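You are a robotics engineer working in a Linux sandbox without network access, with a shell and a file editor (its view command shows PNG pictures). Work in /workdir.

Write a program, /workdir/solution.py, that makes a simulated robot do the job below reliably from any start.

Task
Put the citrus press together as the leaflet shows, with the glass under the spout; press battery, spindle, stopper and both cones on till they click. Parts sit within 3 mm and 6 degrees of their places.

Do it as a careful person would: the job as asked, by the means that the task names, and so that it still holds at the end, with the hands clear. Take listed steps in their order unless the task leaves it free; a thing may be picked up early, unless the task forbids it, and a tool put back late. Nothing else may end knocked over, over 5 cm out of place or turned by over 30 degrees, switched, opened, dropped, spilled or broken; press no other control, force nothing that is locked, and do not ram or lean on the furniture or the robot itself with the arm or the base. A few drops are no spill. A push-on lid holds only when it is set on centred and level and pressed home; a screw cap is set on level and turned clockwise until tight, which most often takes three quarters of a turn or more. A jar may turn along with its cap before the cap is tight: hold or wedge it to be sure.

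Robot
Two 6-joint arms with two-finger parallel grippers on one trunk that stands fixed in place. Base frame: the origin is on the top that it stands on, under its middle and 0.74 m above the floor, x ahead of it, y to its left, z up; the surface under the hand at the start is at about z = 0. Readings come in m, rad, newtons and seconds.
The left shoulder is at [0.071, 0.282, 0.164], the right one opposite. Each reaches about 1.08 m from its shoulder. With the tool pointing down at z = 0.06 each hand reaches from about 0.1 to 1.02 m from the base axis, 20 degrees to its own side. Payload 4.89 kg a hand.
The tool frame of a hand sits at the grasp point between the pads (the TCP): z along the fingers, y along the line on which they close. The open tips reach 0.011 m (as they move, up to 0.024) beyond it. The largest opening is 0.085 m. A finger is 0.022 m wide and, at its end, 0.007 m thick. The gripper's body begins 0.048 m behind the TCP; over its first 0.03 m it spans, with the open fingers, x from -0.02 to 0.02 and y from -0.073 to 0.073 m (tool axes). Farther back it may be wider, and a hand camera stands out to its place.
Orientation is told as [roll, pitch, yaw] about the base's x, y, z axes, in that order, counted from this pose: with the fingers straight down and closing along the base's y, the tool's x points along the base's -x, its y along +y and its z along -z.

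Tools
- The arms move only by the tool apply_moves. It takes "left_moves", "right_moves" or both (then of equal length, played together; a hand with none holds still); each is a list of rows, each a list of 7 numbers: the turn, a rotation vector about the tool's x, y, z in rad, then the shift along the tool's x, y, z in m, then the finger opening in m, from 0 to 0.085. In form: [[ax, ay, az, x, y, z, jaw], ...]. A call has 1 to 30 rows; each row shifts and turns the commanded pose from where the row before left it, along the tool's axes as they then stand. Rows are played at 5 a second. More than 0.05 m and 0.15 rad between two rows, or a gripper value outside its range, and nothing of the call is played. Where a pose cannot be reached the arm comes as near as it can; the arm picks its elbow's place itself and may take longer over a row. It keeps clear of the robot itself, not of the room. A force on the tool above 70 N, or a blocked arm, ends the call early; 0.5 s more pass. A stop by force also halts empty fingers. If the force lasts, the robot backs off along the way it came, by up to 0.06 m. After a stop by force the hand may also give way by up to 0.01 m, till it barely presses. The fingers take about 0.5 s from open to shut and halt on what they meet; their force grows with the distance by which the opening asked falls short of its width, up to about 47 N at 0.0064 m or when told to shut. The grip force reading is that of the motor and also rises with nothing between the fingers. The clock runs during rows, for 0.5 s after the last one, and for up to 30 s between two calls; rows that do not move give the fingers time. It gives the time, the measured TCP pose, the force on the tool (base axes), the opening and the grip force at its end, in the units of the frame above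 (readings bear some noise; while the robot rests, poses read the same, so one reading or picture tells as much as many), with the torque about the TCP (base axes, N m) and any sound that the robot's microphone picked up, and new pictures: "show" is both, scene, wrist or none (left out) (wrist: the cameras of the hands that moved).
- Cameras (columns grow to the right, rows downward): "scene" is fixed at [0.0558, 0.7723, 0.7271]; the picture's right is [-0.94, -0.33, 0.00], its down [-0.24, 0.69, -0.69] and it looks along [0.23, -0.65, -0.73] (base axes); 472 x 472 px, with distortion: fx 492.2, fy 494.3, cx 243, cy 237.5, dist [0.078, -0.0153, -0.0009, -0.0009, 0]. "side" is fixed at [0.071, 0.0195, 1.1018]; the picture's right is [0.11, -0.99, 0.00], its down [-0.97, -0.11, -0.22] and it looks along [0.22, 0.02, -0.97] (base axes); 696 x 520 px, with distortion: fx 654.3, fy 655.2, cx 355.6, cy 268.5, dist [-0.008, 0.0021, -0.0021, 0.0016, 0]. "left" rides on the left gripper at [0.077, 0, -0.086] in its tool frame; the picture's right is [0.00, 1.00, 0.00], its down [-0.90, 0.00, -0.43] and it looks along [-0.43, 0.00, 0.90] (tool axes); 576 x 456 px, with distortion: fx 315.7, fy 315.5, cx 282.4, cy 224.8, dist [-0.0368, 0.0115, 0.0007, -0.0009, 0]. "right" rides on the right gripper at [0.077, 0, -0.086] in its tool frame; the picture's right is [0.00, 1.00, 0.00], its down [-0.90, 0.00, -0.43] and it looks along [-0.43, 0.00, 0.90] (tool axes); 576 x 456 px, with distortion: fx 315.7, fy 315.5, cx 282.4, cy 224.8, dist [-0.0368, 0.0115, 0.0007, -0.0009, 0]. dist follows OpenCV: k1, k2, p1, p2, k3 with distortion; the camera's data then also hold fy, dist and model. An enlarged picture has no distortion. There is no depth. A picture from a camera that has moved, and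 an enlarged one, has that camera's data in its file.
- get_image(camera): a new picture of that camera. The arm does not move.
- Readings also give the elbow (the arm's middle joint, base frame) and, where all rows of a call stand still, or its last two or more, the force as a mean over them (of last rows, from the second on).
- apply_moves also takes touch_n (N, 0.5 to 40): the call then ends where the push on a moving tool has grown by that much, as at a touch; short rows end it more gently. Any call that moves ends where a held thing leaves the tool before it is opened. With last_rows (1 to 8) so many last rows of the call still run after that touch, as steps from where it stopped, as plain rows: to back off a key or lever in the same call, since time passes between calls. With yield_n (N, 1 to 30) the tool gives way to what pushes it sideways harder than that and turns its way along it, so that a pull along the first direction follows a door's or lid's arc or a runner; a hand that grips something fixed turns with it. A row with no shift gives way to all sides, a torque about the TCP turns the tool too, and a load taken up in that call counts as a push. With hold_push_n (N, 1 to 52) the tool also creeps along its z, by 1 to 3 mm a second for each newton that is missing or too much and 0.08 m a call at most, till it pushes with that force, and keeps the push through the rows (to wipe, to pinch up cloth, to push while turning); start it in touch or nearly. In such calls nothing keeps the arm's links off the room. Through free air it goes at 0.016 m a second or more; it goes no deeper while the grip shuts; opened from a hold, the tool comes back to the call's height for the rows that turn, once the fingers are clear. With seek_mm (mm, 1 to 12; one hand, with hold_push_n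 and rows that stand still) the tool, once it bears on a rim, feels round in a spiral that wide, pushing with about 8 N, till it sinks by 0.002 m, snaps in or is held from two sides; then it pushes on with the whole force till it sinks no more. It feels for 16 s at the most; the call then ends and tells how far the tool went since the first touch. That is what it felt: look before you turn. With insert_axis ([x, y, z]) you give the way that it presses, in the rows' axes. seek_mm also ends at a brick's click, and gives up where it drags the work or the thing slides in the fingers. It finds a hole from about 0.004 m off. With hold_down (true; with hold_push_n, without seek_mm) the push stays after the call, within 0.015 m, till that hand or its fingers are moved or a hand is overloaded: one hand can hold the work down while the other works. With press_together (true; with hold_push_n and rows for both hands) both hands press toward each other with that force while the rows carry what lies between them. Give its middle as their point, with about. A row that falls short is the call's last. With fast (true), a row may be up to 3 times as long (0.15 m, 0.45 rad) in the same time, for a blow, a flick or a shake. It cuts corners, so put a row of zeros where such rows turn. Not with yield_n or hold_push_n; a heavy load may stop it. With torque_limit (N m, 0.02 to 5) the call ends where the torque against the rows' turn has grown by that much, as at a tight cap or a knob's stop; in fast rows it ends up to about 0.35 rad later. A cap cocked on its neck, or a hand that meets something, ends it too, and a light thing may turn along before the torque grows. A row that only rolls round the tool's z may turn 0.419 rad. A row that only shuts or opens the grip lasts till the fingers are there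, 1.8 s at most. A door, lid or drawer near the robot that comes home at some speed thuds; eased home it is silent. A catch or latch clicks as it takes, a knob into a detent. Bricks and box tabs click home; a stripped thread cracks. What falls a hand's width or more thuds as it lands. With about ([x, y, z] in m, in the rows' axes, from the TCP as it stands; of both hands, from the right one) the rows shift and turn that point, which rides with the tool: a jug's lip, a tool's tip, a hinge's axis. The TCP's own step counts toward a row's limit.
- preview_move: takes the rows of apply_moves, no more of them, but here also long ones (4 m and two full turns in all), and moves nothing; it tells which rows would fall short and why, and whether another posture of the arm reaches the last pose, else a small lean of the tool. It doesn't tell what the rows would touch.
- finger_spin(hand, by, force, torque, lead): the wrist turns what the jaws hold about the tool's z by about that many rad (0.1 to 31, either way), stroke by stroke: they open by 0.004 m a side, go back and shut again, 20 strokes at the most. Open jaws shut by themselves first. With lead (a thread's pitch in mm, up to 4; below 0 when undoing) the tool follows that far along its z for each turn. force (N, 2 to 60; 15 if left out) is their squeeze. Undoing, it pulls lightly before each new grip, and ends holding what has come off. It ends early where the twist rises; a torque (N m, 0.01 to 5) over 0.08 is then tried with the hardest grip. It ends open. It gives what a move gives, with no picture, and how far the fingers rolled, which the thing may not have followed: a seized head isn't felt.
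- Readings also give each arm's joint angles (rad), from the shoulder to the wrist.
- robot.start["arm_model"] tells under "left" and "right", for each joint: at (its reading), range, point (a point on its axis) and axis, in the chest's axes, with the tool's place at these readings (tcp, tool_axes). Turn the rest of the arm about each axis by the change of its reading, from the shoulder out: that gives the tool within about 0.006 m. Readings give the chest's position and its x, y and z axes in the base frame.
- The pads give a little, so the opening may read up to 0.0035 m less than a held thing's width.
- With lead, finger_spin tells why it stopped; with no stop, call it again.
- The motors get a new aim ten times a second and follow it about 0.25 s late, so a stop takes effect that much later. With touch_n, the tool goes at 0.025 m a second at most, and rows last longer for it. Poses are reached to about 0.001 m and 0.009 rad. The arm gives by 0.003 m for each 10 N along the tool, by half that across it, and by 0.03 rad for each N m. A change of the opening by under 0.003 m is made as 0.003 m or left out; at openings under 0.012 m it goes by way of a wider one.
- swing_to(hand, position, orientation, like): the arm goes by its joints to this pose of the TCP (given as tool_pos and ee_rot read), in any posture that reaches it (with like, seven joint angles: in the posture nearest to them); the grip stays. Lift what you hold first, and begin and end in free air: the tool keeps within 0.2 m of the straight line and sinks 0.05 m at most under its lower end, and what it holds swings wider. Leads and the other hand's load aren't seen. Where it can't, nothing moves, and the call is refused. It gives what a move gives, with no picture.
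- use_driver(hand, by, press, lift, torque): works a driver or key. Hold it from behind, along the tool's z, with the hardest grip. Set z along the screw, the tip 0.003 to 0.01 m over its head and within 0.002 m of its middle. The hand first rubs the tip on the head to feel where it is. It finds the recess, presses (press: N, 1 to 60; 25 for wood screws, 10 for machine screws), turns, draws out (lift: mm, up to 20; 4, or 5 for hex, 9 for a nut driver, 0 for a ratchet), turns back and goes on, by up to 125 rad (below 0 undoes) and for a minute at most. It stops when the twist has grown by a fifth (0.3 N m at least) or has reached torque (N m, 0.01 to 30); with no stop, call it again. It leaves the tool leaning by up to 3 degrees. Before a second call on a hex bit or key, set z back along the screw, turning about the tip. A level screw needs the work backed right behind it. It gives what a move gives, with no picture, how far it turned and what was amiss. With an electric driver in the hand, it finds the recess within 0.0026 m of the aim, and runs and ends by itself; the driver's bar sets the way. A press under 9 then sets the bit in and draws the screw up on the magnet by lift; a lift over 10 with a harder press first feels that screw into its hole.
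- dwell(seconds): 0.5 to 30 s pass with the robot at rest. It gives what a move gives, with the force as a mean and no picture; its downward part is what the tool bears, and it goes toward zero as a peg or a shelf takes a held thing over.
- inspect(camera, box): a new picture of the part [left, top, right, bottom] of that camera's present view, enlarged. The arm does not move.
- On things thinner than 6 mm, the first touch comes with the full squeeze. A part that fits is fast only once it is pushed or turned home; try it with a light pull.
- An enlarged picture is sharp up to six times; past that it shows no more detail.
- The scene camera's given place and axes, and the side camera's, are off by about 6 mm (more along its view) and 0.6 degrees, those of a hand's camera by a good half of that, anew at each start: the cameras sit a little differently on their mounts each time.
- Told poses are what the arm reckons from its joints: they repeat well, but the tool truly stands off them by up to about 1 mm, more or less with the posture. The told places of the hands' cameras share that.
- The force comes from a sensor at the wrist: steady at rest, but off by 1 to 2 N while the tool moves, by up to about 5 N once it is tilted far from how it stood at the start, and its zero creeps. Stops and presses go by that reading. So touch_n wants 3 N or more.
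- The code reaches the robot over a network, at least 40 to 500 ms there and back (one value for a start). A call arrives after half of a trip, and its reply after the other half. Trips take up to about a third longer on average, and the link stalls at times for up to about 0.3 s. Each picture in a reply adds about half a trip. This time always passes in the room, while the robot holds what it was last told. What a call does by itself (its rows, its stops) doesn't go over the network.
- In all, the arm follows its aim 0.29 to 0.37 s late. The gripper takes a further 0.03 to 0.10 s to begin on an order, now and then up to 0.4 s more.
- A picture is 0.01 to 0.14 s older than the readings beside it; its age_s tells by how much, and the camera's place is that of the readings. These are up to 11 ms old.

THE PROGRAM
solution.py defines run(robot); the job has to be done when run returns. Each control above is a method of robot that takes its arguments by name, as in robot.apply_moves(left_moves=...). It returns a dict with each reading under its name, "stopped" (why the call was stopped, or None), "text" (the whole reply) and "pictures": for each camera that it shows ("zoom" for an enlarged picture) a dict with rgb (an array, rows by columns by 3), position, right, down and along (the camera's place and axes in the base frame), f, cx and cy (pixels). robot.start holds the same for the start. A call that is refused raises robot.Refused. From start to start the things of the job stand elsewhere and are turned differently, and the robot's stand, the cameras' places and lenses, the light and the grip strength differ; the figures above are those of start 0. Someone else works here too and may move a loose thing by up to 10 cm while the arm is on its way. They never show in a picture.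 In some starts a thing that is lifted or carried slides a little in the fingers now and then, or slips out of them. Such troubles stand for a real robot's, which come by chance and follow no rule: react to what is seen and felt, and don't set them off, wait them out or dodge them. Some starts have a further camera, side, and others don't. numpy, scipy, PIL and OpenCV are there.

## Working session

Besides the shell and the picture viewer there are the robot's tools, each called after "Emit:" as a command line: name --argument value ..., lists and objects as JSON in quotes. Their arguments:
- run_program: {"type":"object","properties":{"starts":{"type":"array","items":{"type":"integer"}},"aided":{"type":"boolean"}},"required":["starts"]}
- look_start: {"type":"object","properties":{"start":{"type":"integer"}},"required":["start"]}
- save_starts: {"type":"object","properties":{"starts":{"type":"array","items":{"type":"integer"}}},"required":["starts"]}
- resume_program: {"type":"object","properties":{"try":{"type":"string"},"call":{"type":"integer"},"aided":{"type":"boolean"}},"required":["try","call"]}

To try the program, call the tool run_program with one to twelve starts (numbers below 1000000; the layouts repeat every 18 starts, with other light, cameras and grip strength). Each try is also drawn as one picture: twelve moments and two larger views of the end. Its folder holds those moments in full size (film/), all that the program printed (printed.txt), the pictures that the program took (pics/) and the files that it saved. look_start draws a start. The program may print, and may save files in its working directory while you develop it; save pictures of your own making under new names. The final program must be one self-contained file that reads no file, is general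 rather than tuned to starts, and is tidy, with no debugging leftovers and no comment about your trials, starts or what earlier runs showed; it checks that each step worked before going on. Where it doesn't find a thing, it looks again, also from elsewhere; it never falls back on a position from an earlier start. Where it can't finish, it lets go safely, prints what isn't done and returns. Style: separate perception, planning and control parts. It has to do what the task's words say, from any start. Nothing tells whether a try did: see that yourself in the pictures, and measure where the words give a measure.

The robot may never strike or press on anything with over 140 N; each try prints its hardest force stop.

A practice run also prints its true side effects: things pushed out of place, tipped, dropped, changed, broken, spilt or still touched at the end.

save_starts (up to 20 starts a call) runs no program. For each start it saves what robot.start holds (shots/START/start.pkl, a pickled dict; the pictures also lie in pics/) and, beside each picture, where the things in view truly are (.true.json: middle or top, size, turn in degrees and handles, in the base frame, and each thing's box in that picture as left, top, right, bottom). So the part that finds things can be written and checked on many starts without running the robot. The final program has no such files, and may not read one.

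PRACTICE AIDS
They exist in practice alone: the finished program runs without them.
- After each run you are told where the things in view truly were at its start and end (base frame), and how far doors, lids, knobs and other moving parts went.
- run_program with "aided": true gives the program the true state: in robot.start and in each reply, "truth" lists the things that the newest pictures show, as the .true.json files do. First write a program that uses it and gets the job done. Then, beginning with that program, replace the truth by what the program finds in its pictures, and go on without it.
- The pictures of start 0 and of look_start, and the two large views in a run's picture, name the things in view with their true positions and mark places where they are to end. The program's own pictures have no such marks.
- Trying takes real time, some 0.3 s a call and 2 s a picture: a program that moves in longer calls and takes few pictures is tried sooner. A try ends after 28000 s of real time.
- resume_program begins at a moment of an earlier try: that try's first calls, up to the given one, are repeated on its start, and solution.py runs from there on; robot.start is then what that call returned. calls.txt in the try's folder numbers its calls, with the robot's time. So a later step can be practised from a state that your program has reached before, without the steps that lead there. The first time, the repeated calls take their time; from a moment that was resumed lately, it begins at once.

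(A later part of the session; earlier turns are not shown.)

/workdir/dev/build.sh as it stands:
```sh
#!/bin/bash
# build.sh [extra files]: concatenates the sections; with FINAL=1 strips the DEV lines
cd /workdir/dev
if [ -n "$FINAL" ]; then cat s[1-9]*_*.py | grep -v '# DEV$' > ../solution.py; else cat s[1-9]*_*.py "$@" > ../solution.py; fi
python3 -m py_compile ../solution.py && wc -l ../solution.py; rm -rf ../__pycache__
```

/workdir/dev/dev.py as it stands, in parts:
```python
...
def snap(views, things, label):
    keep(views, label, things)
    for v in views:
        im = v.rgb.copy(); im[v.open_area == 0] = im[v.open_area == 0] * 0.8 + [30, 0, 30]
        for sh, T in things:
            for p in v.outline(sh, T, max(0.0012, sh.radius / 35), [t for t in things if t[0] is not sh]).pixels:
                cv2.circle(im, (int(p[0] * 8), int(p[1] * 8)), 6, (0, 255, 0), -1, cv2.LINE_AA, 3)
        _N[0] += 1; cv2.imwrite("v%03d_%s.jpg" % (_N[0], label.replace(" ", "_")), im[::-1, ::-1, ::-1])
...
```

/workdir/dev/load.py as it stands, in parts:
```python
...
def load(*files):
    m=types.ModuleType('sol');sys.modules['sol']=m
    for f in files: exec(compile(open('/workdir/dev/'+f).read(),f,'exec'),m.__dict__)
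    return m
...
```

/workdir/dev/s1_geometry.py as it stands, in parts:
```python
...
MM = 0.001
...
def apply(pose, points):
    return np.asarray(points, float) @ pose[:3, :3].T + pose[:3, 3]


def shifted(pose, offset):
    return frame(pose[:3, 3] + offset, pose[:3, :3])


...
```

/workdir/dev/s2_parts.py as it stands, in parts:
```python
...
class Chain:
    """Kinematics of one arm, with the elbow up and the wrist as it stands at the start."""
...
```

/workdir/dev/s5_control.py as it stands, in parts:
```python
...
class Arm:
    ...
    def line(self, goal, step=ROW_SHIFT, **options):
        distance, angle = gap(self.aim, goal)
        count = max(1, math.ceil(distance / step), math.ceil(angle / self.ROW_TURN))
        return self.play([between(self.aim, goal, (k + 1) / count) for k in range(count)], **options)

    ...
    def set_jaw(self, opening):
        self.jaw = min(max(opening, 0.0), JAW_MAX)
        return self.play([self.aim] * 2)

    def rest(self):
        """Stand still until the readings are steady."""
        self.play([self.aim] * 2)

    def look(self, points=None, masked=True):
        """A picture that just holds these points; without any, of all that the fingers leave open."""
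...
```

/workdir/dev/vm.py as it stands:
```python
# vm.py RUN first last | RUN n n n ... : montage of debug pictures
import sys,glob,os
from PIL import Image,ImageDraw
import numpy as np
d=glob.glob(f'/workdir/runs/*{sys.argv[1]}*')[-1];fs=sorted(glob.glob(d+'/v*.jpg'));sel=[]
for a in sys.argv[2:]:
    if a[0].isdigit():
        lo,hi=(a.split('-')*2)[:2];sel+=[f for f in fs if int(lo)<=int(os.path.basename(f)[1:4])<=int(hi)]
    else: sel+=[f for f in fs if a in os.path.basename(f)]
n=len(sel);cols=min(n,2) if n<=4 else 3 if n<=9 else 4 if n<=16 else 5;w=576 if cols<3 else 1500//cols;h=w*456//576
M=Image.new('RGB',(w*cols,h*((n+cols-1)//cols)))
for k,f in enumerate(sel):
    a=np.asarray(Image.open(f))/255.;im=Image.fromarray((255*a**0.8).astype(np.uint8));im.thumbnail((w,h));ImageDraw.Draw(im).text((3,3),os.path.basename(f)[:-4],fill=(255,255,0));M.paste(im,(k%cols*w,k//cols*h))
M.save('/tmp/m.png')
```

```bash
cd /workdir && grep -v "^{" runs/008_start29/trace.txt | sed 's/{"[a-z]* joints allow[^]]*\]}*//' | sed -n '38,200p' | cut -c1-260
```

```text
38 right 10 {'touch_n': 6.0} jaw 55.0 open 55.3 grip 0 pos [ 268.8 -490.1   69.9] err [-0.99 -0.08 -0.57] F [-0.2  0.2 -0.1] 
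39 right 2 {} jaw 33.0 open 39.9 grip 43 pos [ 268.8 -490.1   70.1] err [-0.99 -0.08 -0.37] F [ 0.2  0.2 -0.1] 
40 right 5 {} jaw 33.0 open 39.9 grip 43 pos [ 268.6 -489.5  130.2] err [-1.19  0.52 -0.27] F [-0.7  0.3 -1.9] 
41 right 10 {} jaw 33.0 open 39.9 grip 43 pos [ 410.  -123.3  154.1] err [-0.88  0.63  0.03] F [-0.3 -0.1 -1.6] 
42 right 2 {} jaw 33.0 open 39.9 grip 43 pos [ 410.2 -123.4  154.4] err [-0.68  0.53  0.33] F [-0.2 -0.5 -1.5] 
43 right 9 {'touch_n': 6.0} jaw 33.0 open 39.9 grip 43 pos [ 391.7 -115.9  117. ] err [-0.19  0.32 -0.15] F [ 0.  -0.4 -1.3] 
44 right 2 {} jaw 33.0 open 39.9 grip 43 pos [ 391.8 -116.   117.1] err [-0.09  0.22 -0.05] F [ 0.2 -0.3 -1.3] 
45 right 2 {'touch_n': 6.0} jaw 33.0 open 39.9 grip 43 pos [ 388.3 -115.   109.7] err [-0.07 -0.17  0.43] F [ 0.  -0.4 -0.9] 
46 right 1 {} jaw 33.0 open 39.9 grip 43 pos [ 388.4 -114.9  109.1] err [-0.04 -0.23  0.26] F [ 0.3 -0.4 -1.1] 
47 right 1 {} jaw 33.0 open 39.9 grip 43 pos [ 388.3 -114.7  108.8] err [-0.11 -0.1  -0.21] F [ 0.  -0.4 -1. ] 
48 right 14 {'touch_n': 6} jaw 33.0 open 39.9 grip 43 pos [ 388.6 -114.5   92.7] err [ 0.19  0.1  25.69] F [ 0.1 -0.2 -5.2] {'stopped': "stopped in row 8 (right hand): the force on the tool changed by as much as was asked; the commanded pose now lies on the ro
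49 right 11 {'touch_n': np.float64(17.2)} jaw 33.0 open 39.9 grip 43 pos [ 388.9 -114.4   85.2] err [ 0.3  0.1 12.5] F [-0.1  0.2 -2.7] {'stopped': "stopped in row 10 (right hand): the force on the tool changed by as much as was asked; the commanded pose now l
50 right 11 {'touch_n': np.float64(22.7)} jaw 33.0 open 39.9 grip 43 pos [ 388.2 -114.6   77.2] err [-0.7 -0.2 12. ] F [-0.6 -0.1  1.8] {'stopped': "stopped in row 11 (right hand): the force on the tool changed by as much as was asked; the commanded pose now l
51 right 11 {'touch_n': np.float64(28.2)} jaw 33.0 open 39.9 grip 43 pos [ 388.2 -114.6   77.2] err [ 0.  0. 20.] F [ 0.   0.4 -0.4] {'stopped': "stopped in row 7 (right hand): the force on the tool changed by as much as was asked; the commanded pose now lies 
52 right 11 {'touch_n': 40} jaw 33.0 open 39.9 grip 42 pos [ 388.2 -114.6   77.1] err [ 0.   0.  19.9] F [-0.4  0.4  0.2] {'stopped': "stopped in row 10 (right hand): the force on the tool changed by as much as was asked; the commanded pose now lies on the row
53 right 11 {'touch_n': 40} jaw 33.0 open 39.9 grip 43 pos [ 388.2 -114.6   77.1] err [ 0.  0. 20.] F [-0.2  0.5  0.8] {'stopped': "stopped in row 9 (right hand): the force on the tool changed by as much as was asked; the commanded pose now lies on the row's l
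54 right 1 {} jaw 33.0 open 39.9 grip 43 pos [ 388.1 -114.6   77.1] err [-0.1  0.   0. ] F [-0.5  0.  -0.3] 
55 right 2 {} jaw 48.0 open 47.9 grip 0 pos [ 388.1 -114.6   77. ] err [-0.1  0.  -0.1] F [-0.2 -0.1  0.1] 
56 right 4 {} jaw 48.0 open 48.5 grip 0 pos [ 395.8 -118.   121. ] err [ 0.1  -0.22 -0.36] F [-0.2 -0.3 -0.5] 
57 right 7 {} jaw 48.0 open 48.5 grip 0 pos [363.5 -73.6 157.6] err [0.33 0.23 0.17] F [0.1 0.  0.6] 
58 right 2 {} jaw 48.0 open 48.5 grip 0 pos [363.5 -73.7 157.6] err [0.33 0.13 0.17] F [ 0.3 -0.2  0.7] 
59 right 28 {} jaw 48.0 open 48.5 grip 0 pos [394.1 -70.9 158.5] err [ 0.35  0.27 -0.06] F [1.  0.1 1.9] 
60 right 2 {} jaw 48.0 open 48.5 grip 0 pos [394.  -71.  158.3] err [ 0.25  0.17 -0.26] F [0.9 0.  1.9] 
61 right 14 {} jaw 48.0 open 48.5 grip 0 pos [ 363.7 -287.2  576.3] err [ 1.78 -1.1  -1.06] F [ 0.  -0.3  0. ] 
62 left 21 {} jaw 85.0 open 85.2 grip 0 pos [ 239.8 -355.3  131.3] err [ 0.38 -0.09 -1.33] F [ 1.7  2.  -0.5] 
63 left 2 {} jaw 85.0 open 85.2 grip 0 pos [ 240.1 -355.1  131.4] err [ 0.68  0.11 -1.23] F [ 1.9  1.8 -0.6] 
64 left 13 {} jaw 85.0 open 85.2 grip 0 pos [ 258.6 -370.2  131.2] err [ 1.66 -0.29 -1.43] F [ 0.  -0.2  1. ] 
65 left 2 {} jaw 85.0 open 85.2 grip 0 pos [ 258.7 -370.2  131.3] err [ 1.76 -0.29 -1.33] F [0.3 0.  0.8] 
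66 left 3 {} jaw 81.0 open 81.3 grip 0 pos [ 252.3 -371.3   75.6] err [ 0.89  0.29 -1.55] F [-0.5  0.8  0.3] 
67 left 2 {} jaw 81.0 open 81.3 grip 0 pos [ 252.4 -371.4   75.7] err [ 0.99  0.19 -1.45] F [-0.2  1.   0.5] 
68 left 9 {'touch_n': 6.0} jaw 81.0 open 81.3 grip 0 pos [ 246.4 -370.    31. ] err [ 1.47  0.18 -1.75] F [-0.8  0.9  0.5] 
69 left 2 {} jaw 59.0 open 66.0 grip 42 pos [ 246.3 -369.9   31.4] err [ 1.37  0.28 -1.35] F [-0.7  0.9  1.3] 
70 left 5 {} jaw 59.0 open 66.0 grip 42 pos [ 246.3 -370.3   91.3] err [ 1.37 -0.12 -1.45] F [-0.3 -0.3 -0.5] 
71 left 19 {} jaw 59.0 open 66.0 grip 42 pos [201.6 -34.3 105.1] err [ 1.56 -0.03 -1.21] F [-0.3  1.3 -0.7] 
72 left 2 {} jaw 59.0 open 66.0 grip 42 pos [201.7 -34.4 105.2] err [ 1.66 -0.13 -1.11] F [-0.3  1.1 -0.8] 
73 left 13 {'touch_n': 6.0} jaw 59.0 open 66.0 grip 42 pos [220.  -42.1  47.6] err [ 1.47 -0.53 -1.12] F [ 0.6  1.1 -0.8] 
74 left 2 {} jaw 59.0 open 66.0 grip 43 pos [219.9 -42.1  47.7] err [ 1.37 -0.53 -1.02] F [ 0.7  1.  -0.8] 
75 left 2 {'touch_n': 6.0} jaw 59.0 open 66.0 grip 43 pos [223.7 -42.8  39.4] err [ 1.31  0.33 -1.35] F [ 0.5  1.6 -0.8] 
76 left 1 {} jaw 59.0 open 66.0 grip 42 pos [222.6 -43.3  40.5] err [ 1.51  0.17 -1.61] F [ 0.3  1.3 -0.7] 
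77 left 1 {} jaw 59.0 open 66.0 grip 43 pos [222.9 -43.2  41.3] err [ 2.02  0.1  -1.06] F [ 0.1  1.5 -0.8] 
78 left 5 {'touch_n': 6} jaw 59.0 open 66.0 grip 42 pos [222.6 -43.4  35.3] err [ 1.72 -0.1   5.94] F [0.1 1.1 0.8] {'stopped': "stopped in row 4 (left hand): the force on the tool changed by as much as was asked; the commanded pose now lies on the row's line,
79 left 1 {} jaw 59.0 open 66.0 grip 43 pos [222.6 -43.4  35.3] err [0. 0. 0.] F [0.1 1.4 0.4] 
80 left 2 {} jaw 74.0 open 74.8 grip 0 pos [222.6 -43.4  35.3] err [0. 0. 0.] F [0.  1.1 0.3] 
81 left 4 {} jaw 74.0 open 74.8 grip 0 pos [218.5 -38.4  79.9] err [-0.36  0.24  0.01] F [ 1.1  1.1 -0.5] 
82 left 2 {} jaw 74.0 open 74.8 grip 0 pos [217.6 -32.9 138.7] err [0.6  0.27 0.48] F [ 0.9  2.1 -0.4] 
83 left 2 {} jaw 74.0 open 74.8 grip 0 pos [217.6 -33.  138.6] err [0.6  0.17 0.38] F [ 0.8  2.3 -0.4] 
84 left 20 {} jaw 74.0 open 74.8 grip 0 pos [222.  -30.3 138.2] err [ 0.37 -0.24  0.16] F [0.1 0.6 0.5] 
85 left 2 {} jaw 74.0 open 74.8 grip 0 pos [222.2 -30.4 138.4] err [ 0.57 -0.34  0.36] F [0.  0.5 0.6] 
86 left 14 {} jaw 74.0 open 74.8 grip 0 pos [361.4 286.2 577. ] err [-0.52  0.3  -0.36] F [ 0.2 -0.1  0.2] 
87 right 11 {} jaw 85.0 open 85.2 grip 0 pos [ 497.3 -482.3  159.5] err [ 0.74 -0.33 -1.07] F [ 0.2 -0.2 -0.1] 
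88 right 2 {} jaw 85.0 open 85.2 grip 0 pos [ 497.2 -482.1  159.4] err [ 0.64 -0.13 -1.17] F [-0.1  0.1 -0.2] 
89 right 14 {} jaw 85.0 open 85.2 grip 0 pos [ 476.9 -427.9  159.3] err [ 0.63 -1.11 -1.37] F [1.8 0.  1.4] 
90 right 2 {} jaw 85.0 open 85.2 grip 0 pos [ 476.7 -427.8  159.4] err [ 0.43 -1.01 -1.27] F [ 1.8 -0.2  1.5] 
91 right 13 {} jaw 70.0 open 70.4 grip 0 pos [ 454.9 -466.4  120.4] err [ 0.49 -0.24 -0.86] F [-0.5 -0.5  0.2] 
92 right 2 {} jaw 70.0 open 70.4 grip 0 pos [ 454.8 -466.4  120.3] err [ 0.39 -0.24 -0.96] F [-0.7 -0.4 -0.2] 
93 right 10 {'touch_n': 6.0} jaw 70.0 open 70.4 grip 0 pos [ 454.7 -466.5   74.8] err [ 0.27 -0.1  -1.18] F [-0.3 -0.4  0.6] 
94 right 2 {} jaw 51.0 open 54.7 grip 21 pos [ 454.7 -466.6   75.1] err [ 0.27 -0.2  -0.88] F [ 0.  -0.3  0.6] 
95 right 6 {} jaw 51.0 open 54.7 grip 21 pos [ 454.4 -466.4  135.3] err [-0.03 -0.   -0.68] F [-0.3 -0.3 -1.4] 
96 right 14 {} jaw 51.0 open 54.7 grip 20 pos [202.  -37.  154.2] err [ 0.69 -0.35  0.3 ] F [-0.1 -0.5 -0.8] 
97 right 2 {} jaw 51.0 open 54.7 grip 20 pos [202.2 -37.  154.2] err [ 0.89 -0.35  0.3 ] F [ 0.2 -0.4 -0.3] 
98 right 12 {'touch_n': 6.0} jaw 51.0 open 54.7 grip 20 pos [222.6 -44.5 102.1] err [ 1.29  0.82 -0.31] F [ 0.3 -0.5 -0.8] 
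99 right 2 {} jaw 51.0 open 54.7 grip 20 pos [222.5 -44.6 102.1] err [ 1.19  0.72 -0.31] F [ 0.5 -0.4 -0.8] 
100 right 2 {'touch_n': 6.0} jaw 51.0 open 54.7 grip 21 pos [226.8 -45.8  94. ] err [ 1.7   0.91 -0.28] F [ 0.5 -0.2 -0.8] 
101 right 1 {} jaw 51.0 open 54.7 grip 20 pos [224.4 -46.7  94.5] err [ 1.    0.91 -0.06] F [ 0.   0.2 -0.6] 
102 right 1 {} jaw 51.0 open 54.7 grip 21 pos [225.4 -46.6  94.1] err [ 1.3   1.02 -0.24] F [-0.1 -0.3 -0.6] 
103 right 7 {'touch_n': 6} jaw 51.0 open 54.4 grip 20 pos [225.4 -46.2  81.8] err [1.3  1.42 7.46] F [ 0.2 -0.3  1.7] {'stopped': "stopped in row 7 (right hand): the force on the tool changed by as much as was asked; the commanded pose now lies on the row's li
104 right 1 {} jaw 51.0 open 54.4 grip 20 pos [225.5 -46.2  81.8] err [0.1 0.  0. ] F [ 0.3 -0.1  0.3] 
105 right 2 {} jaw 63.0 open 63.6 grip 0 pos [225.8 -47.3  81.6] err [ 0.4 -1.1 -0.2] F [ 0.3 -0.3  0.4] 
106 right 4 {} jaw 63.0 open 63.6 grip 0 pos [225.2 -46.9 126.5] err [-0.9  -0.93 -0.29] F [-0.1 -0.2  0.3] 
107 right 2 {} jaw 63.0 open 63.6 grip 0 pos [236.9 -42.5 175.1] err [-1.21 -0.43  0.09] F [-0.3 -0.5 -0.2] 
108 right 2 {} jaw 63.0 open 63.6 grip 0 pos [237.3 -42.6 175.5] err [-0.81 -0.53  0.49] F [-0.3 -0.5 -0.1] 
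109 right 18 {} jaw 63.0 open 63.6 grip 0 pos [233.3 -31.5 174.8] err [-0.56 -0.41  0.33] F [1.  0.4 1.3] 
110 right 2 {} jaw 63.0 open 63.6 grip 0 pos [233.2 -31.6 174.7] err [-0.66 -0.51  0.23] F [1.1 0.4 1.4] 
111 right 16 {} jaw 63.0 open 63.6 grip 0 pos [ 358.9 -286.2  578. ] err [-3.02 -0.1   0.64] F [-0.1 -0.2  0.1] 
112 left 11 {} jaw 85.0 open 85.2 grip 0 pos [344.2 242.1 124.6] err [-0.25 -0.46 -0.19] F [-0.6 -0.2  0. ] 
113 left 2 {} jaw 85.0 open 85.2 grip 0 pos [344.2 242.1 124.7] err [-0.25 -0.46 -0.09] F [-0.5 -0.7 -0.2] 
114 left 20 {} jaw 85.0 open 85.2 grip 0 pos [335.8 256.8 127.9] err [-0.11  0.44  0.71] F [0.3 0.1 1. ] 
115 left 2 {} jaw 85.0 open 85.2 grip 0 pos [335.8 256.8 127.9] err [-0.11  0.44  0.71] F [ 0.4 -0.2  0.7] 
116 left 23 {} jaw 25.0 open 25.2 grip 0 pos [329.4 256.5  77.4] err [-0.31  0.52  0.27] F [ 0.2 -0.1  1.3] 
117 left 2 {} jaw 25.0 open 25.2 grip 0 pos [329.4 256.5  77.5] err [-0.31  0.52  0.37] F [ 0.3 -0.1  1.3] 
118 left 9 {'touch_n': 6.0} jaw 25.0 open 25.2 grip 0 pos [310.8 248.7  37.1] err [-1.06  0.07  0.5 ] F [0.1 0.5 0.7] 
119 left 2 {} jaw 3.0 open 10.0 grip 28 pos [310.8 248.8  37.1] err [-1.06  0.17  0.5 ] F [0.8 0.5 1. ] 
120 left 5 {} jaw 3.0 open 10.0 grip 27 pos [310.6 248.5  97.4] err [-1.26 -0.13  0.8 ] F [ 0.4  0.4 -0.4] 
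121 left 21 {} jaw 3.0 open 10.0 grip 28 pos [327.8 -69.1 209.8] err [-0.78 -0.13  0.48] F [3.8 3.8 0.3] 
122 left 2 {} jaw 3.0 open 10.0 grip 28 pos [327.8 -69.2 209.4] err [-0.78 -0.23  0.08] F [3.9 3.8 0.3] 
123 left 11 {'touch_n': 6.0} jaw 3.0 open 10.0 grip 27 pos [329.2 -66.2 159.6] err [-0.47  0.11  0.29] F [3.6 3.7 0.7] 
124 left 2 {} jaw 3.0 open 10.0 grip 27 pos [329.2 -66.2 159.5] err [-0.47  0.11  0.19] F [3.7 3.7 0.8] 
125 left 2 {'touch_n': 6.0} jaw 3.0 open 10.0 grip 26 pos [329.2 -65.5 151.4] err [-0.89  0.36  0.14] F [3.7 3.4 0.6] 
126 left 1 {} jaw 3.0 open 10.0 grip 28 pos [330.2 -66.  151.6] err [-0.79  0.23  0.47] F [3.5 3.7 0.6] 
127 left 1 {} jaw 3.0 open 10.0 grip 28 pos [330.4 -65.9 151.5] err [-0.48  0.19  0.72] F [3.5 3.8 0.9] 
128 left 10 {'touch_n': 6} jaw 3.0 open 10.0 grip 28 pos [330.3 -66.1 131.8] err [-0.58 -0.01  9.02] F [3.9 3.2 2. ] {'stopped': "stopped in row 10 (left hand): the force on the tool changed by as much as was asked; the commanded pose now lies on the row's lin
129 left 11 {'touch_n': np.float64(10.0)} jaw 3.0 open 10.0 grip 27 pos [330.6 -65.9 131. ] err [ 0.3  0.2 19.2] F [4.1 4.4 0.8] {'stopped': "stopped in row 4 (left hand): the force on the tool changed by as much as was asked; the commanded pose now lies on th
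130 left 11 {'touch_n': np.float64(19.2)} jaw 3.0 open 10.0 grip 27 pos [331.1 -65.3 129.1] err [ 0.5  0.6 18.1] F [ 4.6  3.8 -2.5] {'stopped': "stopped in row 6 (left hand): the force on the tool changed by as much as was asked; the commanded pose now lies on
131 left 11 {'touch_n': np.float64(32.5)} jaw 3.0 open 10.0 grip 28 pos [331.2 -65.  128.6] err [ 0.1  0.3 19.5] F [3.9 4.5 0.9] {'stopped': "stopped in row 7 (left hand): the force on the tool changed by as much as was asked; the commanded pose now lies on th
132 left 11 {'touch_n': 40} jaw 3.0 open 10.0 grip 28 pos [331.3 -64.7 128.5] err [ 0.1  0.3 19.9] F [6.3 4.3 1.5] {'stopped': "stopped in row 8 (left hand): the force on the tool changed by as much as was asked; the commanded pose now lies on the row's line, 
133 left 11 {'touch_n': 40} jaw 3.0 open 10.0 grip 28 pos [331.4 -64.7 128.7] err [ 0.1  0.  20.2] F [6.2 4.8 1. ] {'stopped': "stopped in row 8 (left hand): the force on the tool changed by as much as was asked; the commanded pose now lies on the row's line, 
134 left 1 {} jaw 3.0 open 10.0 grip 27 pos [331.4 -64.7 128.9] err [0.  0.  0.2] F [6.2 7.9 0.5] 
135 left 2 {} jaw 18.0 open 17.7 grip 0 pos [331.5 -64.6 128.8] err [0.1 0.1 0.1] F [3.8 3.6 0.6] 
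136 left 4 {} jaw 18.0 open 17.7 grip 0 pos [356.1 -31.8 143.7] err [-1.26 -0.85  0.43] F [3.6 3.7 0.2] 
137 left 5 {} jaw 18.0 open 17.7 grip 0 pos [346.4 -59.5 231.4] err [-1.24 -2.38  0.13] F [1.1 1.4 0.1] 
138 left 2 {} jaw 18.0 open 17.7 grip 0 pos [346.4 -59.4 231.3] err [-1.24 -2.28  0.03] F [0.8 1.7 0.1] 
139 left 14 {} jaw 18.0 open 17.7 grip 0 pos [328.7 -96.2 236.7] err [-0.79 -2.42 -0.48] F [0.5 0.7 0.2] 
140 left 2 {} jaw 18.0 open 17.7 grip 0 pos [328.7 -96.2 236.6] err [-0.79 -2.42 -0.58] F [0.3 0.6 0. ] 
141 left 13 {} jaw 18.0 open 17.7 grip 0 pos [358.9 279.5 581.4] err [-3.02 -6.4   4.04] F [0.1 0.1 0.1] 
142 right 19 {} jaw 85.0 open 85.2 grip 0 pos [254.9 291.1 121.6] err [ 2.06 -1.45 -2.75] F [ 0.8 -0.5 -0.5] 
143 right 2 {} jaw 85.0 open 85.2 grip 0 pos [254.4 291.  121.8] err [ 1.56 -1.55 -2.55] F [ 0.6 -0.1 -0.3] 
144 right 14 {} jaw 85.0 open 85.2 grip 0 pos [278.3 262.1 117.6] err [ 1.04 -1.96 -2.45] F [ 0.8  0.1 -1.1] 
145 right 2 {} jaw 85.0 open 85.2 grip 0 pos [278.3 262.  117.6] err [ 1.04 -2.06 -2.45] F [ 0.7 -0.1 -1.1] 
146 right 5 {} jaw 53.0 open 53.2 grip 0 pos [245.7 273.9  76.6] err [ 1.83 -1.85 -2.44] F [ 0.7 -0.7  0.4] 
147 right 2 {} jaw 53.0 open 53.2 grip 0 pos [245.5 274.   76.6] err [ 1.63 -1.75 -2.44] F [ 0.4 -0.4  0.1] 
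148 right 10 {'touch_n': 6.0} jaw 53.0 open 53.2 grip 0 pos [244.8 272.9  31.4] err [ 1.48 -2.62 -2.44] F [ 1.  -0.3  0.8] 
149 right 2 {} jaw 35.0 open 36.0 grip 1 pos [245.  272.8  31.3] err [ 1.68 -2.72 -2.54] F [0.9 0.  0.6] 
150 right 5 {} jaw 35.0 open 35.2 grip 0 pos [245.  272.9  91.4] err [ 1.68 -2.62 -2.44] F [0.5 0.2 0.1] 
151 right 13 {} jaw 35.0 open 35.2 grip 0 pos [316. -85. 191.] err [-0.72 -1.93 -0.54] F [0.  0.2 0.1] 
152 right 2 {} jaw 35.0 open 35.2 grip 0 pos [316. -85. 191.] err [-0.72 -1.93 -0.54] F [0.1 0.3 0.2] 
```

```bash
cd /workdir && grep -n -i -E "click|sound|heard|snap|thud" runs/008_start29/trace.txt runs/008_start29/calls.txt | cut -c1-600; grep -E "^(48|49|50|51|129|130|131) " runs/008_start29/trace.txt | cut -c150-900; ls runs/008_start29/*.jpg | xargs -n1 basename | tr '\n' ' '; python3 dev/vm.py 008 battery_pre battery_hover battery_seated spindle_hover spindle_seated ring_pre
```

```text
runs/008_start29/trace.txt:52:50 right 11 {'touch_n': np.float64(22.7)} jaw 33.0 open 39.9 grip 43 pos [ 388.2 -114.6   77.2] err [-0.7 -0.2 12. ] F [-0.6 -0.1  1.8] {'stopped': "stopped in row 11 (right hand): the force on the tool changed by as much as was asked; the commanded pose now lies on the row's line, as far along as the tool got", "right joints allow a turn about the tool's z of": [5.411, -0.524], 'heard': 'snap', 'stopped in row 11 (right hand)': "the force on the tool changed by as much as was asked; the commanded pose now lies on the row's line, as far along as the tool got"}
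runs/008_start29/trace.txt:132:130 left 11 {'touch_n': np.float64(19.2)} jaw 3.0 open 10.0 grip 27 pos [331.1 -65.3 129.1] err [ 0.5  0.6 18.1] F [ 4.6  3.8 -2.5] {'stopped': "stopped in row 6 (left hand): the force on the tool changed by as much as was asked; the commanded pose now lies on the row's line, as far along as the tool got", "left joints allow a turn about the tool's z of": [0.698, -5.236], 'heard': 'snap', 'stopped in row 6 (left hand)': "the force on the tool changed by as much as was asked; the commanded pose now lies on the row's line, as far along as the tool got"}
ow 8 (right hand): the force on the tool changed by as much as was asked; the commanded pose now lies on the row's line, as far along as the tool got", "right joints allow a turn about the tool's z of": [5.411, -0.524], 'stopped in row 8 (right hand)': "the force on the tool changed by as much as was asked; the commanded pose now lies on the row's line, as far along as the tool got"}
stopped in row 10 (right hand): the force on the tool changed by as much as was asked; the commanded pose now lies on the row's line, as far along as the tool got", "right joints allow a turn about the tool's z of": [5.411, -0.524], 'stopped in row 10 (right hand)': "the force on the tool changed by as much as was asked; the commanded pose now lies on the row's line, as far along as the tool got"}
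stopped in row 11 (right hand): the force on the tool changed by as much as was asked; the commanded pose now lies on the row's line, as far along as the tool got", "right joints allow a turn about the tool's z of": [5.411, -0.524], 'heard': 'snap', 'stopped in row 11 (right hand)': "the force on the tool changed by as much as was asked; the commanded pose now lies on the row's line, as far along as the tool got"}
pped in row 7 (right hand): the force on the tool changed by as much as was asked; the commanded pose now lies on the row's line, as far along as the tool got", "right joints allow a turn about the tool's z of": [5.411, -0.524], 'stopped in row 7 (right hand)': "the force on the tool changed by as much as was asked; the commanded pose now lies on the row's line, as far along as the tool got"}
 in row 4 (left hand): the force on the tool changed by as much as was asked; the commanded pose now lies on the row's line, as far along as the tool got", "left joints allow a turn about the tool's z of": [0.698, -5.236], 'stopped in row 4 (left hand)': "the force on the tool changed by as much as was asked; the commanded pose now lies on the row's line, as far along as the tool got"}
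ped in row 6 (left hand): the force on the tool changed by as much as was asked; the commanded pose now lies on the row's line, as far along as the tool got", "left joints allow a turn about the tool's z of": [0.698, -5.236], 'heard': 'snap', 'stopped in row 6 (left hand)': "the force on the tool changed by as much as was asked; the commanded pose now lies on the row's line, as far along as the tool got"}
 in row 7 (left hand): the force on the tool changed by as much as was asked; the commanded pose now lies on the row's line, as far along as the tool got", "left joints allow a turn about the tool's z of": [0.698, -5.236], 'stopped in row 7 (left hand)': "the force on the tool changed by as much as was asked; the commanded pose now lies on the row's line, as far along as the tool got"}
v001_pads.jpg v002_pads.jpg v003_battery_look.jpg v004_battery_look.jpg v005_battery_pre.jpg v006_battery_hover.jpg v007_battery_hover.jpg v008_battery_seated.jpg v009_battery_seated.jpg v010_drip_dish_look.jpg v011_drip_dish_look.jpg v012_drip_dish_pre.jpg v013_drip_dish_hover.jpg v014_drip_dish_hover.jpg v015_drip_dish_seated.jpg v016_drip_dish_seated.jpg v017_glass_look.jpg v018_glass_look.jpg v019_glass_pre.jpg v020_glass_hover.jpg v021_glass_hover.jpg v022_glass_seated.jpg v023_glass_seated.jpg v024_spindle_look.jpg v025_spindle_look.jpg v026_spindle_pre.jpg v027_spindle_hover.jpg v028_spindle_hover.jpg v029_spindle_seated.jpg v030_spindle_seated.jpg v031_seal_ring_look.jpg v032_seal_ring_look.jpg v033_seal_ring_pre.jpg 
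```

View /tmp/m.png

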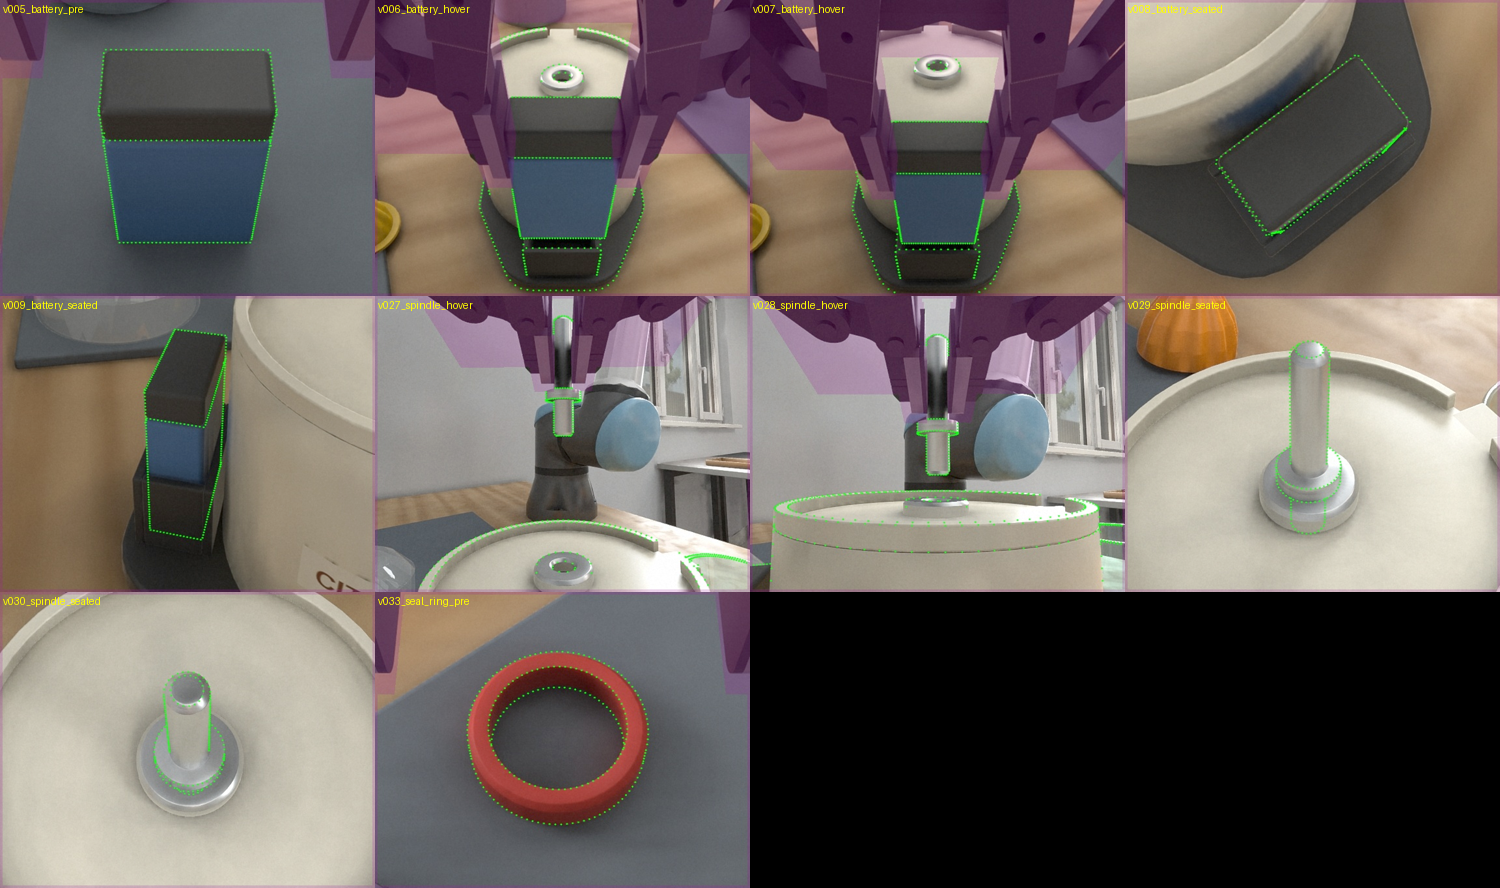

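```bash
cd /workdir && tail -12 runs/008_start29/calls.txt; cat > dev/x1.py <<'E'

def harness(robot, hand):
    st = pickle.load(open("/workdir/shots/11/start.pkl", "rb"))
    class R:
        start = {**st, **{k: v for k, v in robot.start.items() if k != "pictures"}}
        def __getattr__(s, k): return getattr(robot, k)
    return Arm(R(), hand, Chain(hand, st))
def run(robot):
    arm = harness(robot, "right")
    arm.jaw = 0.053
    arm.line(shifted(arm.aim, np.array([-1.5, 2.6, 1.0]) * MM))
    pts = apply(arm.pose, [[0.03, 0.035, 0.02], [-0.03, -0.035, 0.02]])
    for j in (40, 37, 34, 31, 28):
        arm.set_jaw(j * MM); arm.rest()
        snap([arm.look(pts, masked=False)], [], "j%d" % j)
    arm.line(shifted(arm.aim, 0.03 * Z), 0.006)
    snap([arm.look(apply(arm.pose, [[0.03, 0.035, 0.02], [-0.03, -0.035, 0.02]]), masked=False)], [], "up")
E
dev/build.sh dev.py x1.py
```

```text
187 388.6 s apply_moves
188 389.9 s apply_moves
189 390.1 s inspect
190 392.7 s apply_moves
191 394.0 s apply_moves
192 394.2 s inspect
193 397.2 s apply_moves
194 398.7 s apply_moves
195 400.6 s apply_moves
196 404.1 s apply_moves
197 405.4 s apply_moves
198 405.6 s inspect
1819 ../solution.py
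```

Emit:
resume_program --try "008_start29" --call 193

```text
start 29: the program ran to its end; ended at 423 s after 24 calls; force stops 0; side effects: citrus seal is still touched; picture: runs/009_start29/film.png
truly, at the start (base frame, m): citrus press base middle [0.297, -0.076, 0.053], turned 158.0 degrees; drip dish middle [0.243, -0.37, 0.015], turned -127.0 degrees; juice glass middle [0.455, -0.466, 0.044], turned 130.0 degrees; seal ring middle [0.243, 0.276, 0.013], turned 138.0 degrees; juice collector middle [0.38, 0.15, 0.025], turned -179.0 degrees; pulp sieve middle [0.4, 0.305, 0.022], turned -108.0 degrees; dust cover middle [0.402, -0.291, 0.039], turned -90.0 degrees; battery middle [0.27, -0.489, 0.04], turned -90.0 degrees; drive spindle middle [0.298, 0.243, 0.016], turned 23.0 degrees; spout stopper middle [0.257, 0.062, 0.02], turned -90.0 degrees; small cone middle [0.305, -0.242, 0.027], turned 92.0 degrees; large cone middle [0.204, -0.265, 0.03], turned -136.0 degrees; citrus press leaflet middle [0.587, -0.107, 0.133], turned -91.0 degrees; citrus press parts board middle [0.338, 0.204, 0.011], turned -89.0 degrees; citrus press parts board middle [0.34, -0.377, 0.004], turned -90.0 degrees
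truly, at the end (base frame, m): citrus press base middle [0.297, -0.076, 0.053], turned 158.0 degrees; drip dish middle [0.225, -0.046, 0.019], turned 12.0 degrees; juice glass middle [0.225, -0.046, 0.051], turned 165.0 degrees; seal ring middle [0.243, 0.276, 0.042], turned 137.0 degrees; juice collector middle [0.38, 0.15, 0.025], turned -179.0 degrees; pulp sieve middle [0.4, 0.305, 0.022], turned -108.0 degrees; dust cover middle [0.402, -0.291, 0.039], turned -90.0 degrees; battery middle [0.387, -0.113, 0.047], turned -23.0 degrees; drive spindle middle [0.317, -0.084, 0.119], turned 53.0 degrees; spout stopper middle [0.257, 0.062, 0.02], turned -90.0 degrees; small cone middle [0.305, -0.242, 0.027], turned 92.0 degrees; large cone middle [0.204, -0.265, 0.03], turned -136.0 degrees; citrus press parts board middle [0.338, 0.204, 0.011], turned -89.0 degrees
```

```bash
cd /workdir && grep -v "^{" runs/009_start29/trace.txt | sed 's/{"[a-z]* joints allow[^]]*\]}*//' | cut -c1-200; python3 dev/vm.py 009 1-6
```

```text
1 right 1 {} jaw 53.0 open 53.2 grip 0 pos [243.1 275.6  32.4] err [-0.1  0.   0. ] F [ 0.6 -0.5  0.4] 
2 right 2 {} jaw 40.0 open 40.5 grip 0 pos [243.1 275.6  32.3] err [-0.1  0.  -0.1] F [ 0.5 -0.6  0.2] 
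3 right 2 {} jaw 40.0 open 40.5 grip 0 pos [243.1 275.6  32.3] err [-0.1  0.  -0.1] F [ 0.5 -0.8  0.6] 
4 right 2 {} jaw 40.0 open 40.5 grip 0 pos [243.1 275.6  32.3] err [-0.1  0.  -0.1] F [ 0.6 -0.8  0.2] 
5 right 2 {} jaw 37.0 open 37.6 grip 1 pos [243.1 275.6  32.3] err [-0.1  0.  -0.1] F [ 0.5 -0.7  0.3] 
6 right 2 {} jaw 37.0 open 37.6 grip 1 pos [243.1 275.6  32.3] err [-0.1  0.  -0.1] F [ 0.6 -0.5  0.2] 
7 right 2 {} jaw 37.0 open 37.6 grip 1 pos [243.1 275.6  32.3] err [-0.1  0.  -0.1] F [ 0.4 -0.6  0.3] 
8 right 2 {} jaw 34.0 open 34.8 grip 1 pos [243.1 275.6  32.4] err [-0.1  0.   0. ] F [ 0.5 -0.7  0.2] 
9 right 2 {} jaw 34.0 open 34.3 grip 1 pos [243.1 275.6  32.4] err [-0.1  0.   0. ] F [ 0.5 -0.5  0.4] 
10 right 2 {} jaw 34.0 open 34.8 grip 0 pos [243.1 275.6  32.4] err [-0.1  0.   0. ] F [ 0.5 -0.5  0.1] 
11 right 2 {} jaw 31.0 open 29.9 grip 1 pos [243.1 275.6  32.8] err [-0.1  0.   0.4] F [ 0.3 -0.1  1.2] 
12 right 2 {} jaw 31.0 open 29.9 grip 1 pos [243.1 275.6  32.8] err [-0.1  0.   0.4] F [ 0.5 -0.1  1.4] 
13 right 2 {} jaw 31.0 open 29.9 grip 1 pos [243.1 275.6  32.8] err [-0.1  0.   0.4] F [ 0.2 -0.4  1.2] 
14 right 2 {} jaw 28.0 open 27.2 grip 2 pos [243.1 275.6  32.8] err [-0.1  0.   0.4] F [ 0.3 -0.6  0. ] 
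15 right 2 {} jaw 28.0 open 27.2 grip 2 pos [243.1 275.6  32.8] err [-0.1  0.   0.4] F [ 0.3 -0.3  0. ] 
16 right 2 {} jaw 28.0 open 27.2 grip 2 pos [243.1 275.6  32.8] err [-0.1  0.   0.4] F [ 0.3 -0.5  0. ] 
17 right 5 {} jaw 28.0 open 27.2 grip 2 pos [243.6 275.1  62.4] err [ 0.4 -0.5  0. ] F [ 0.7 -0.3 -0.2] 
18 right 2 {} jaw 28.0 open 27.2 grip 2 pos [243.7 275.2  62.3] err [ 0.5 -0.4 -0.1] F [ 0.6 -0.5 -0.5] 
```

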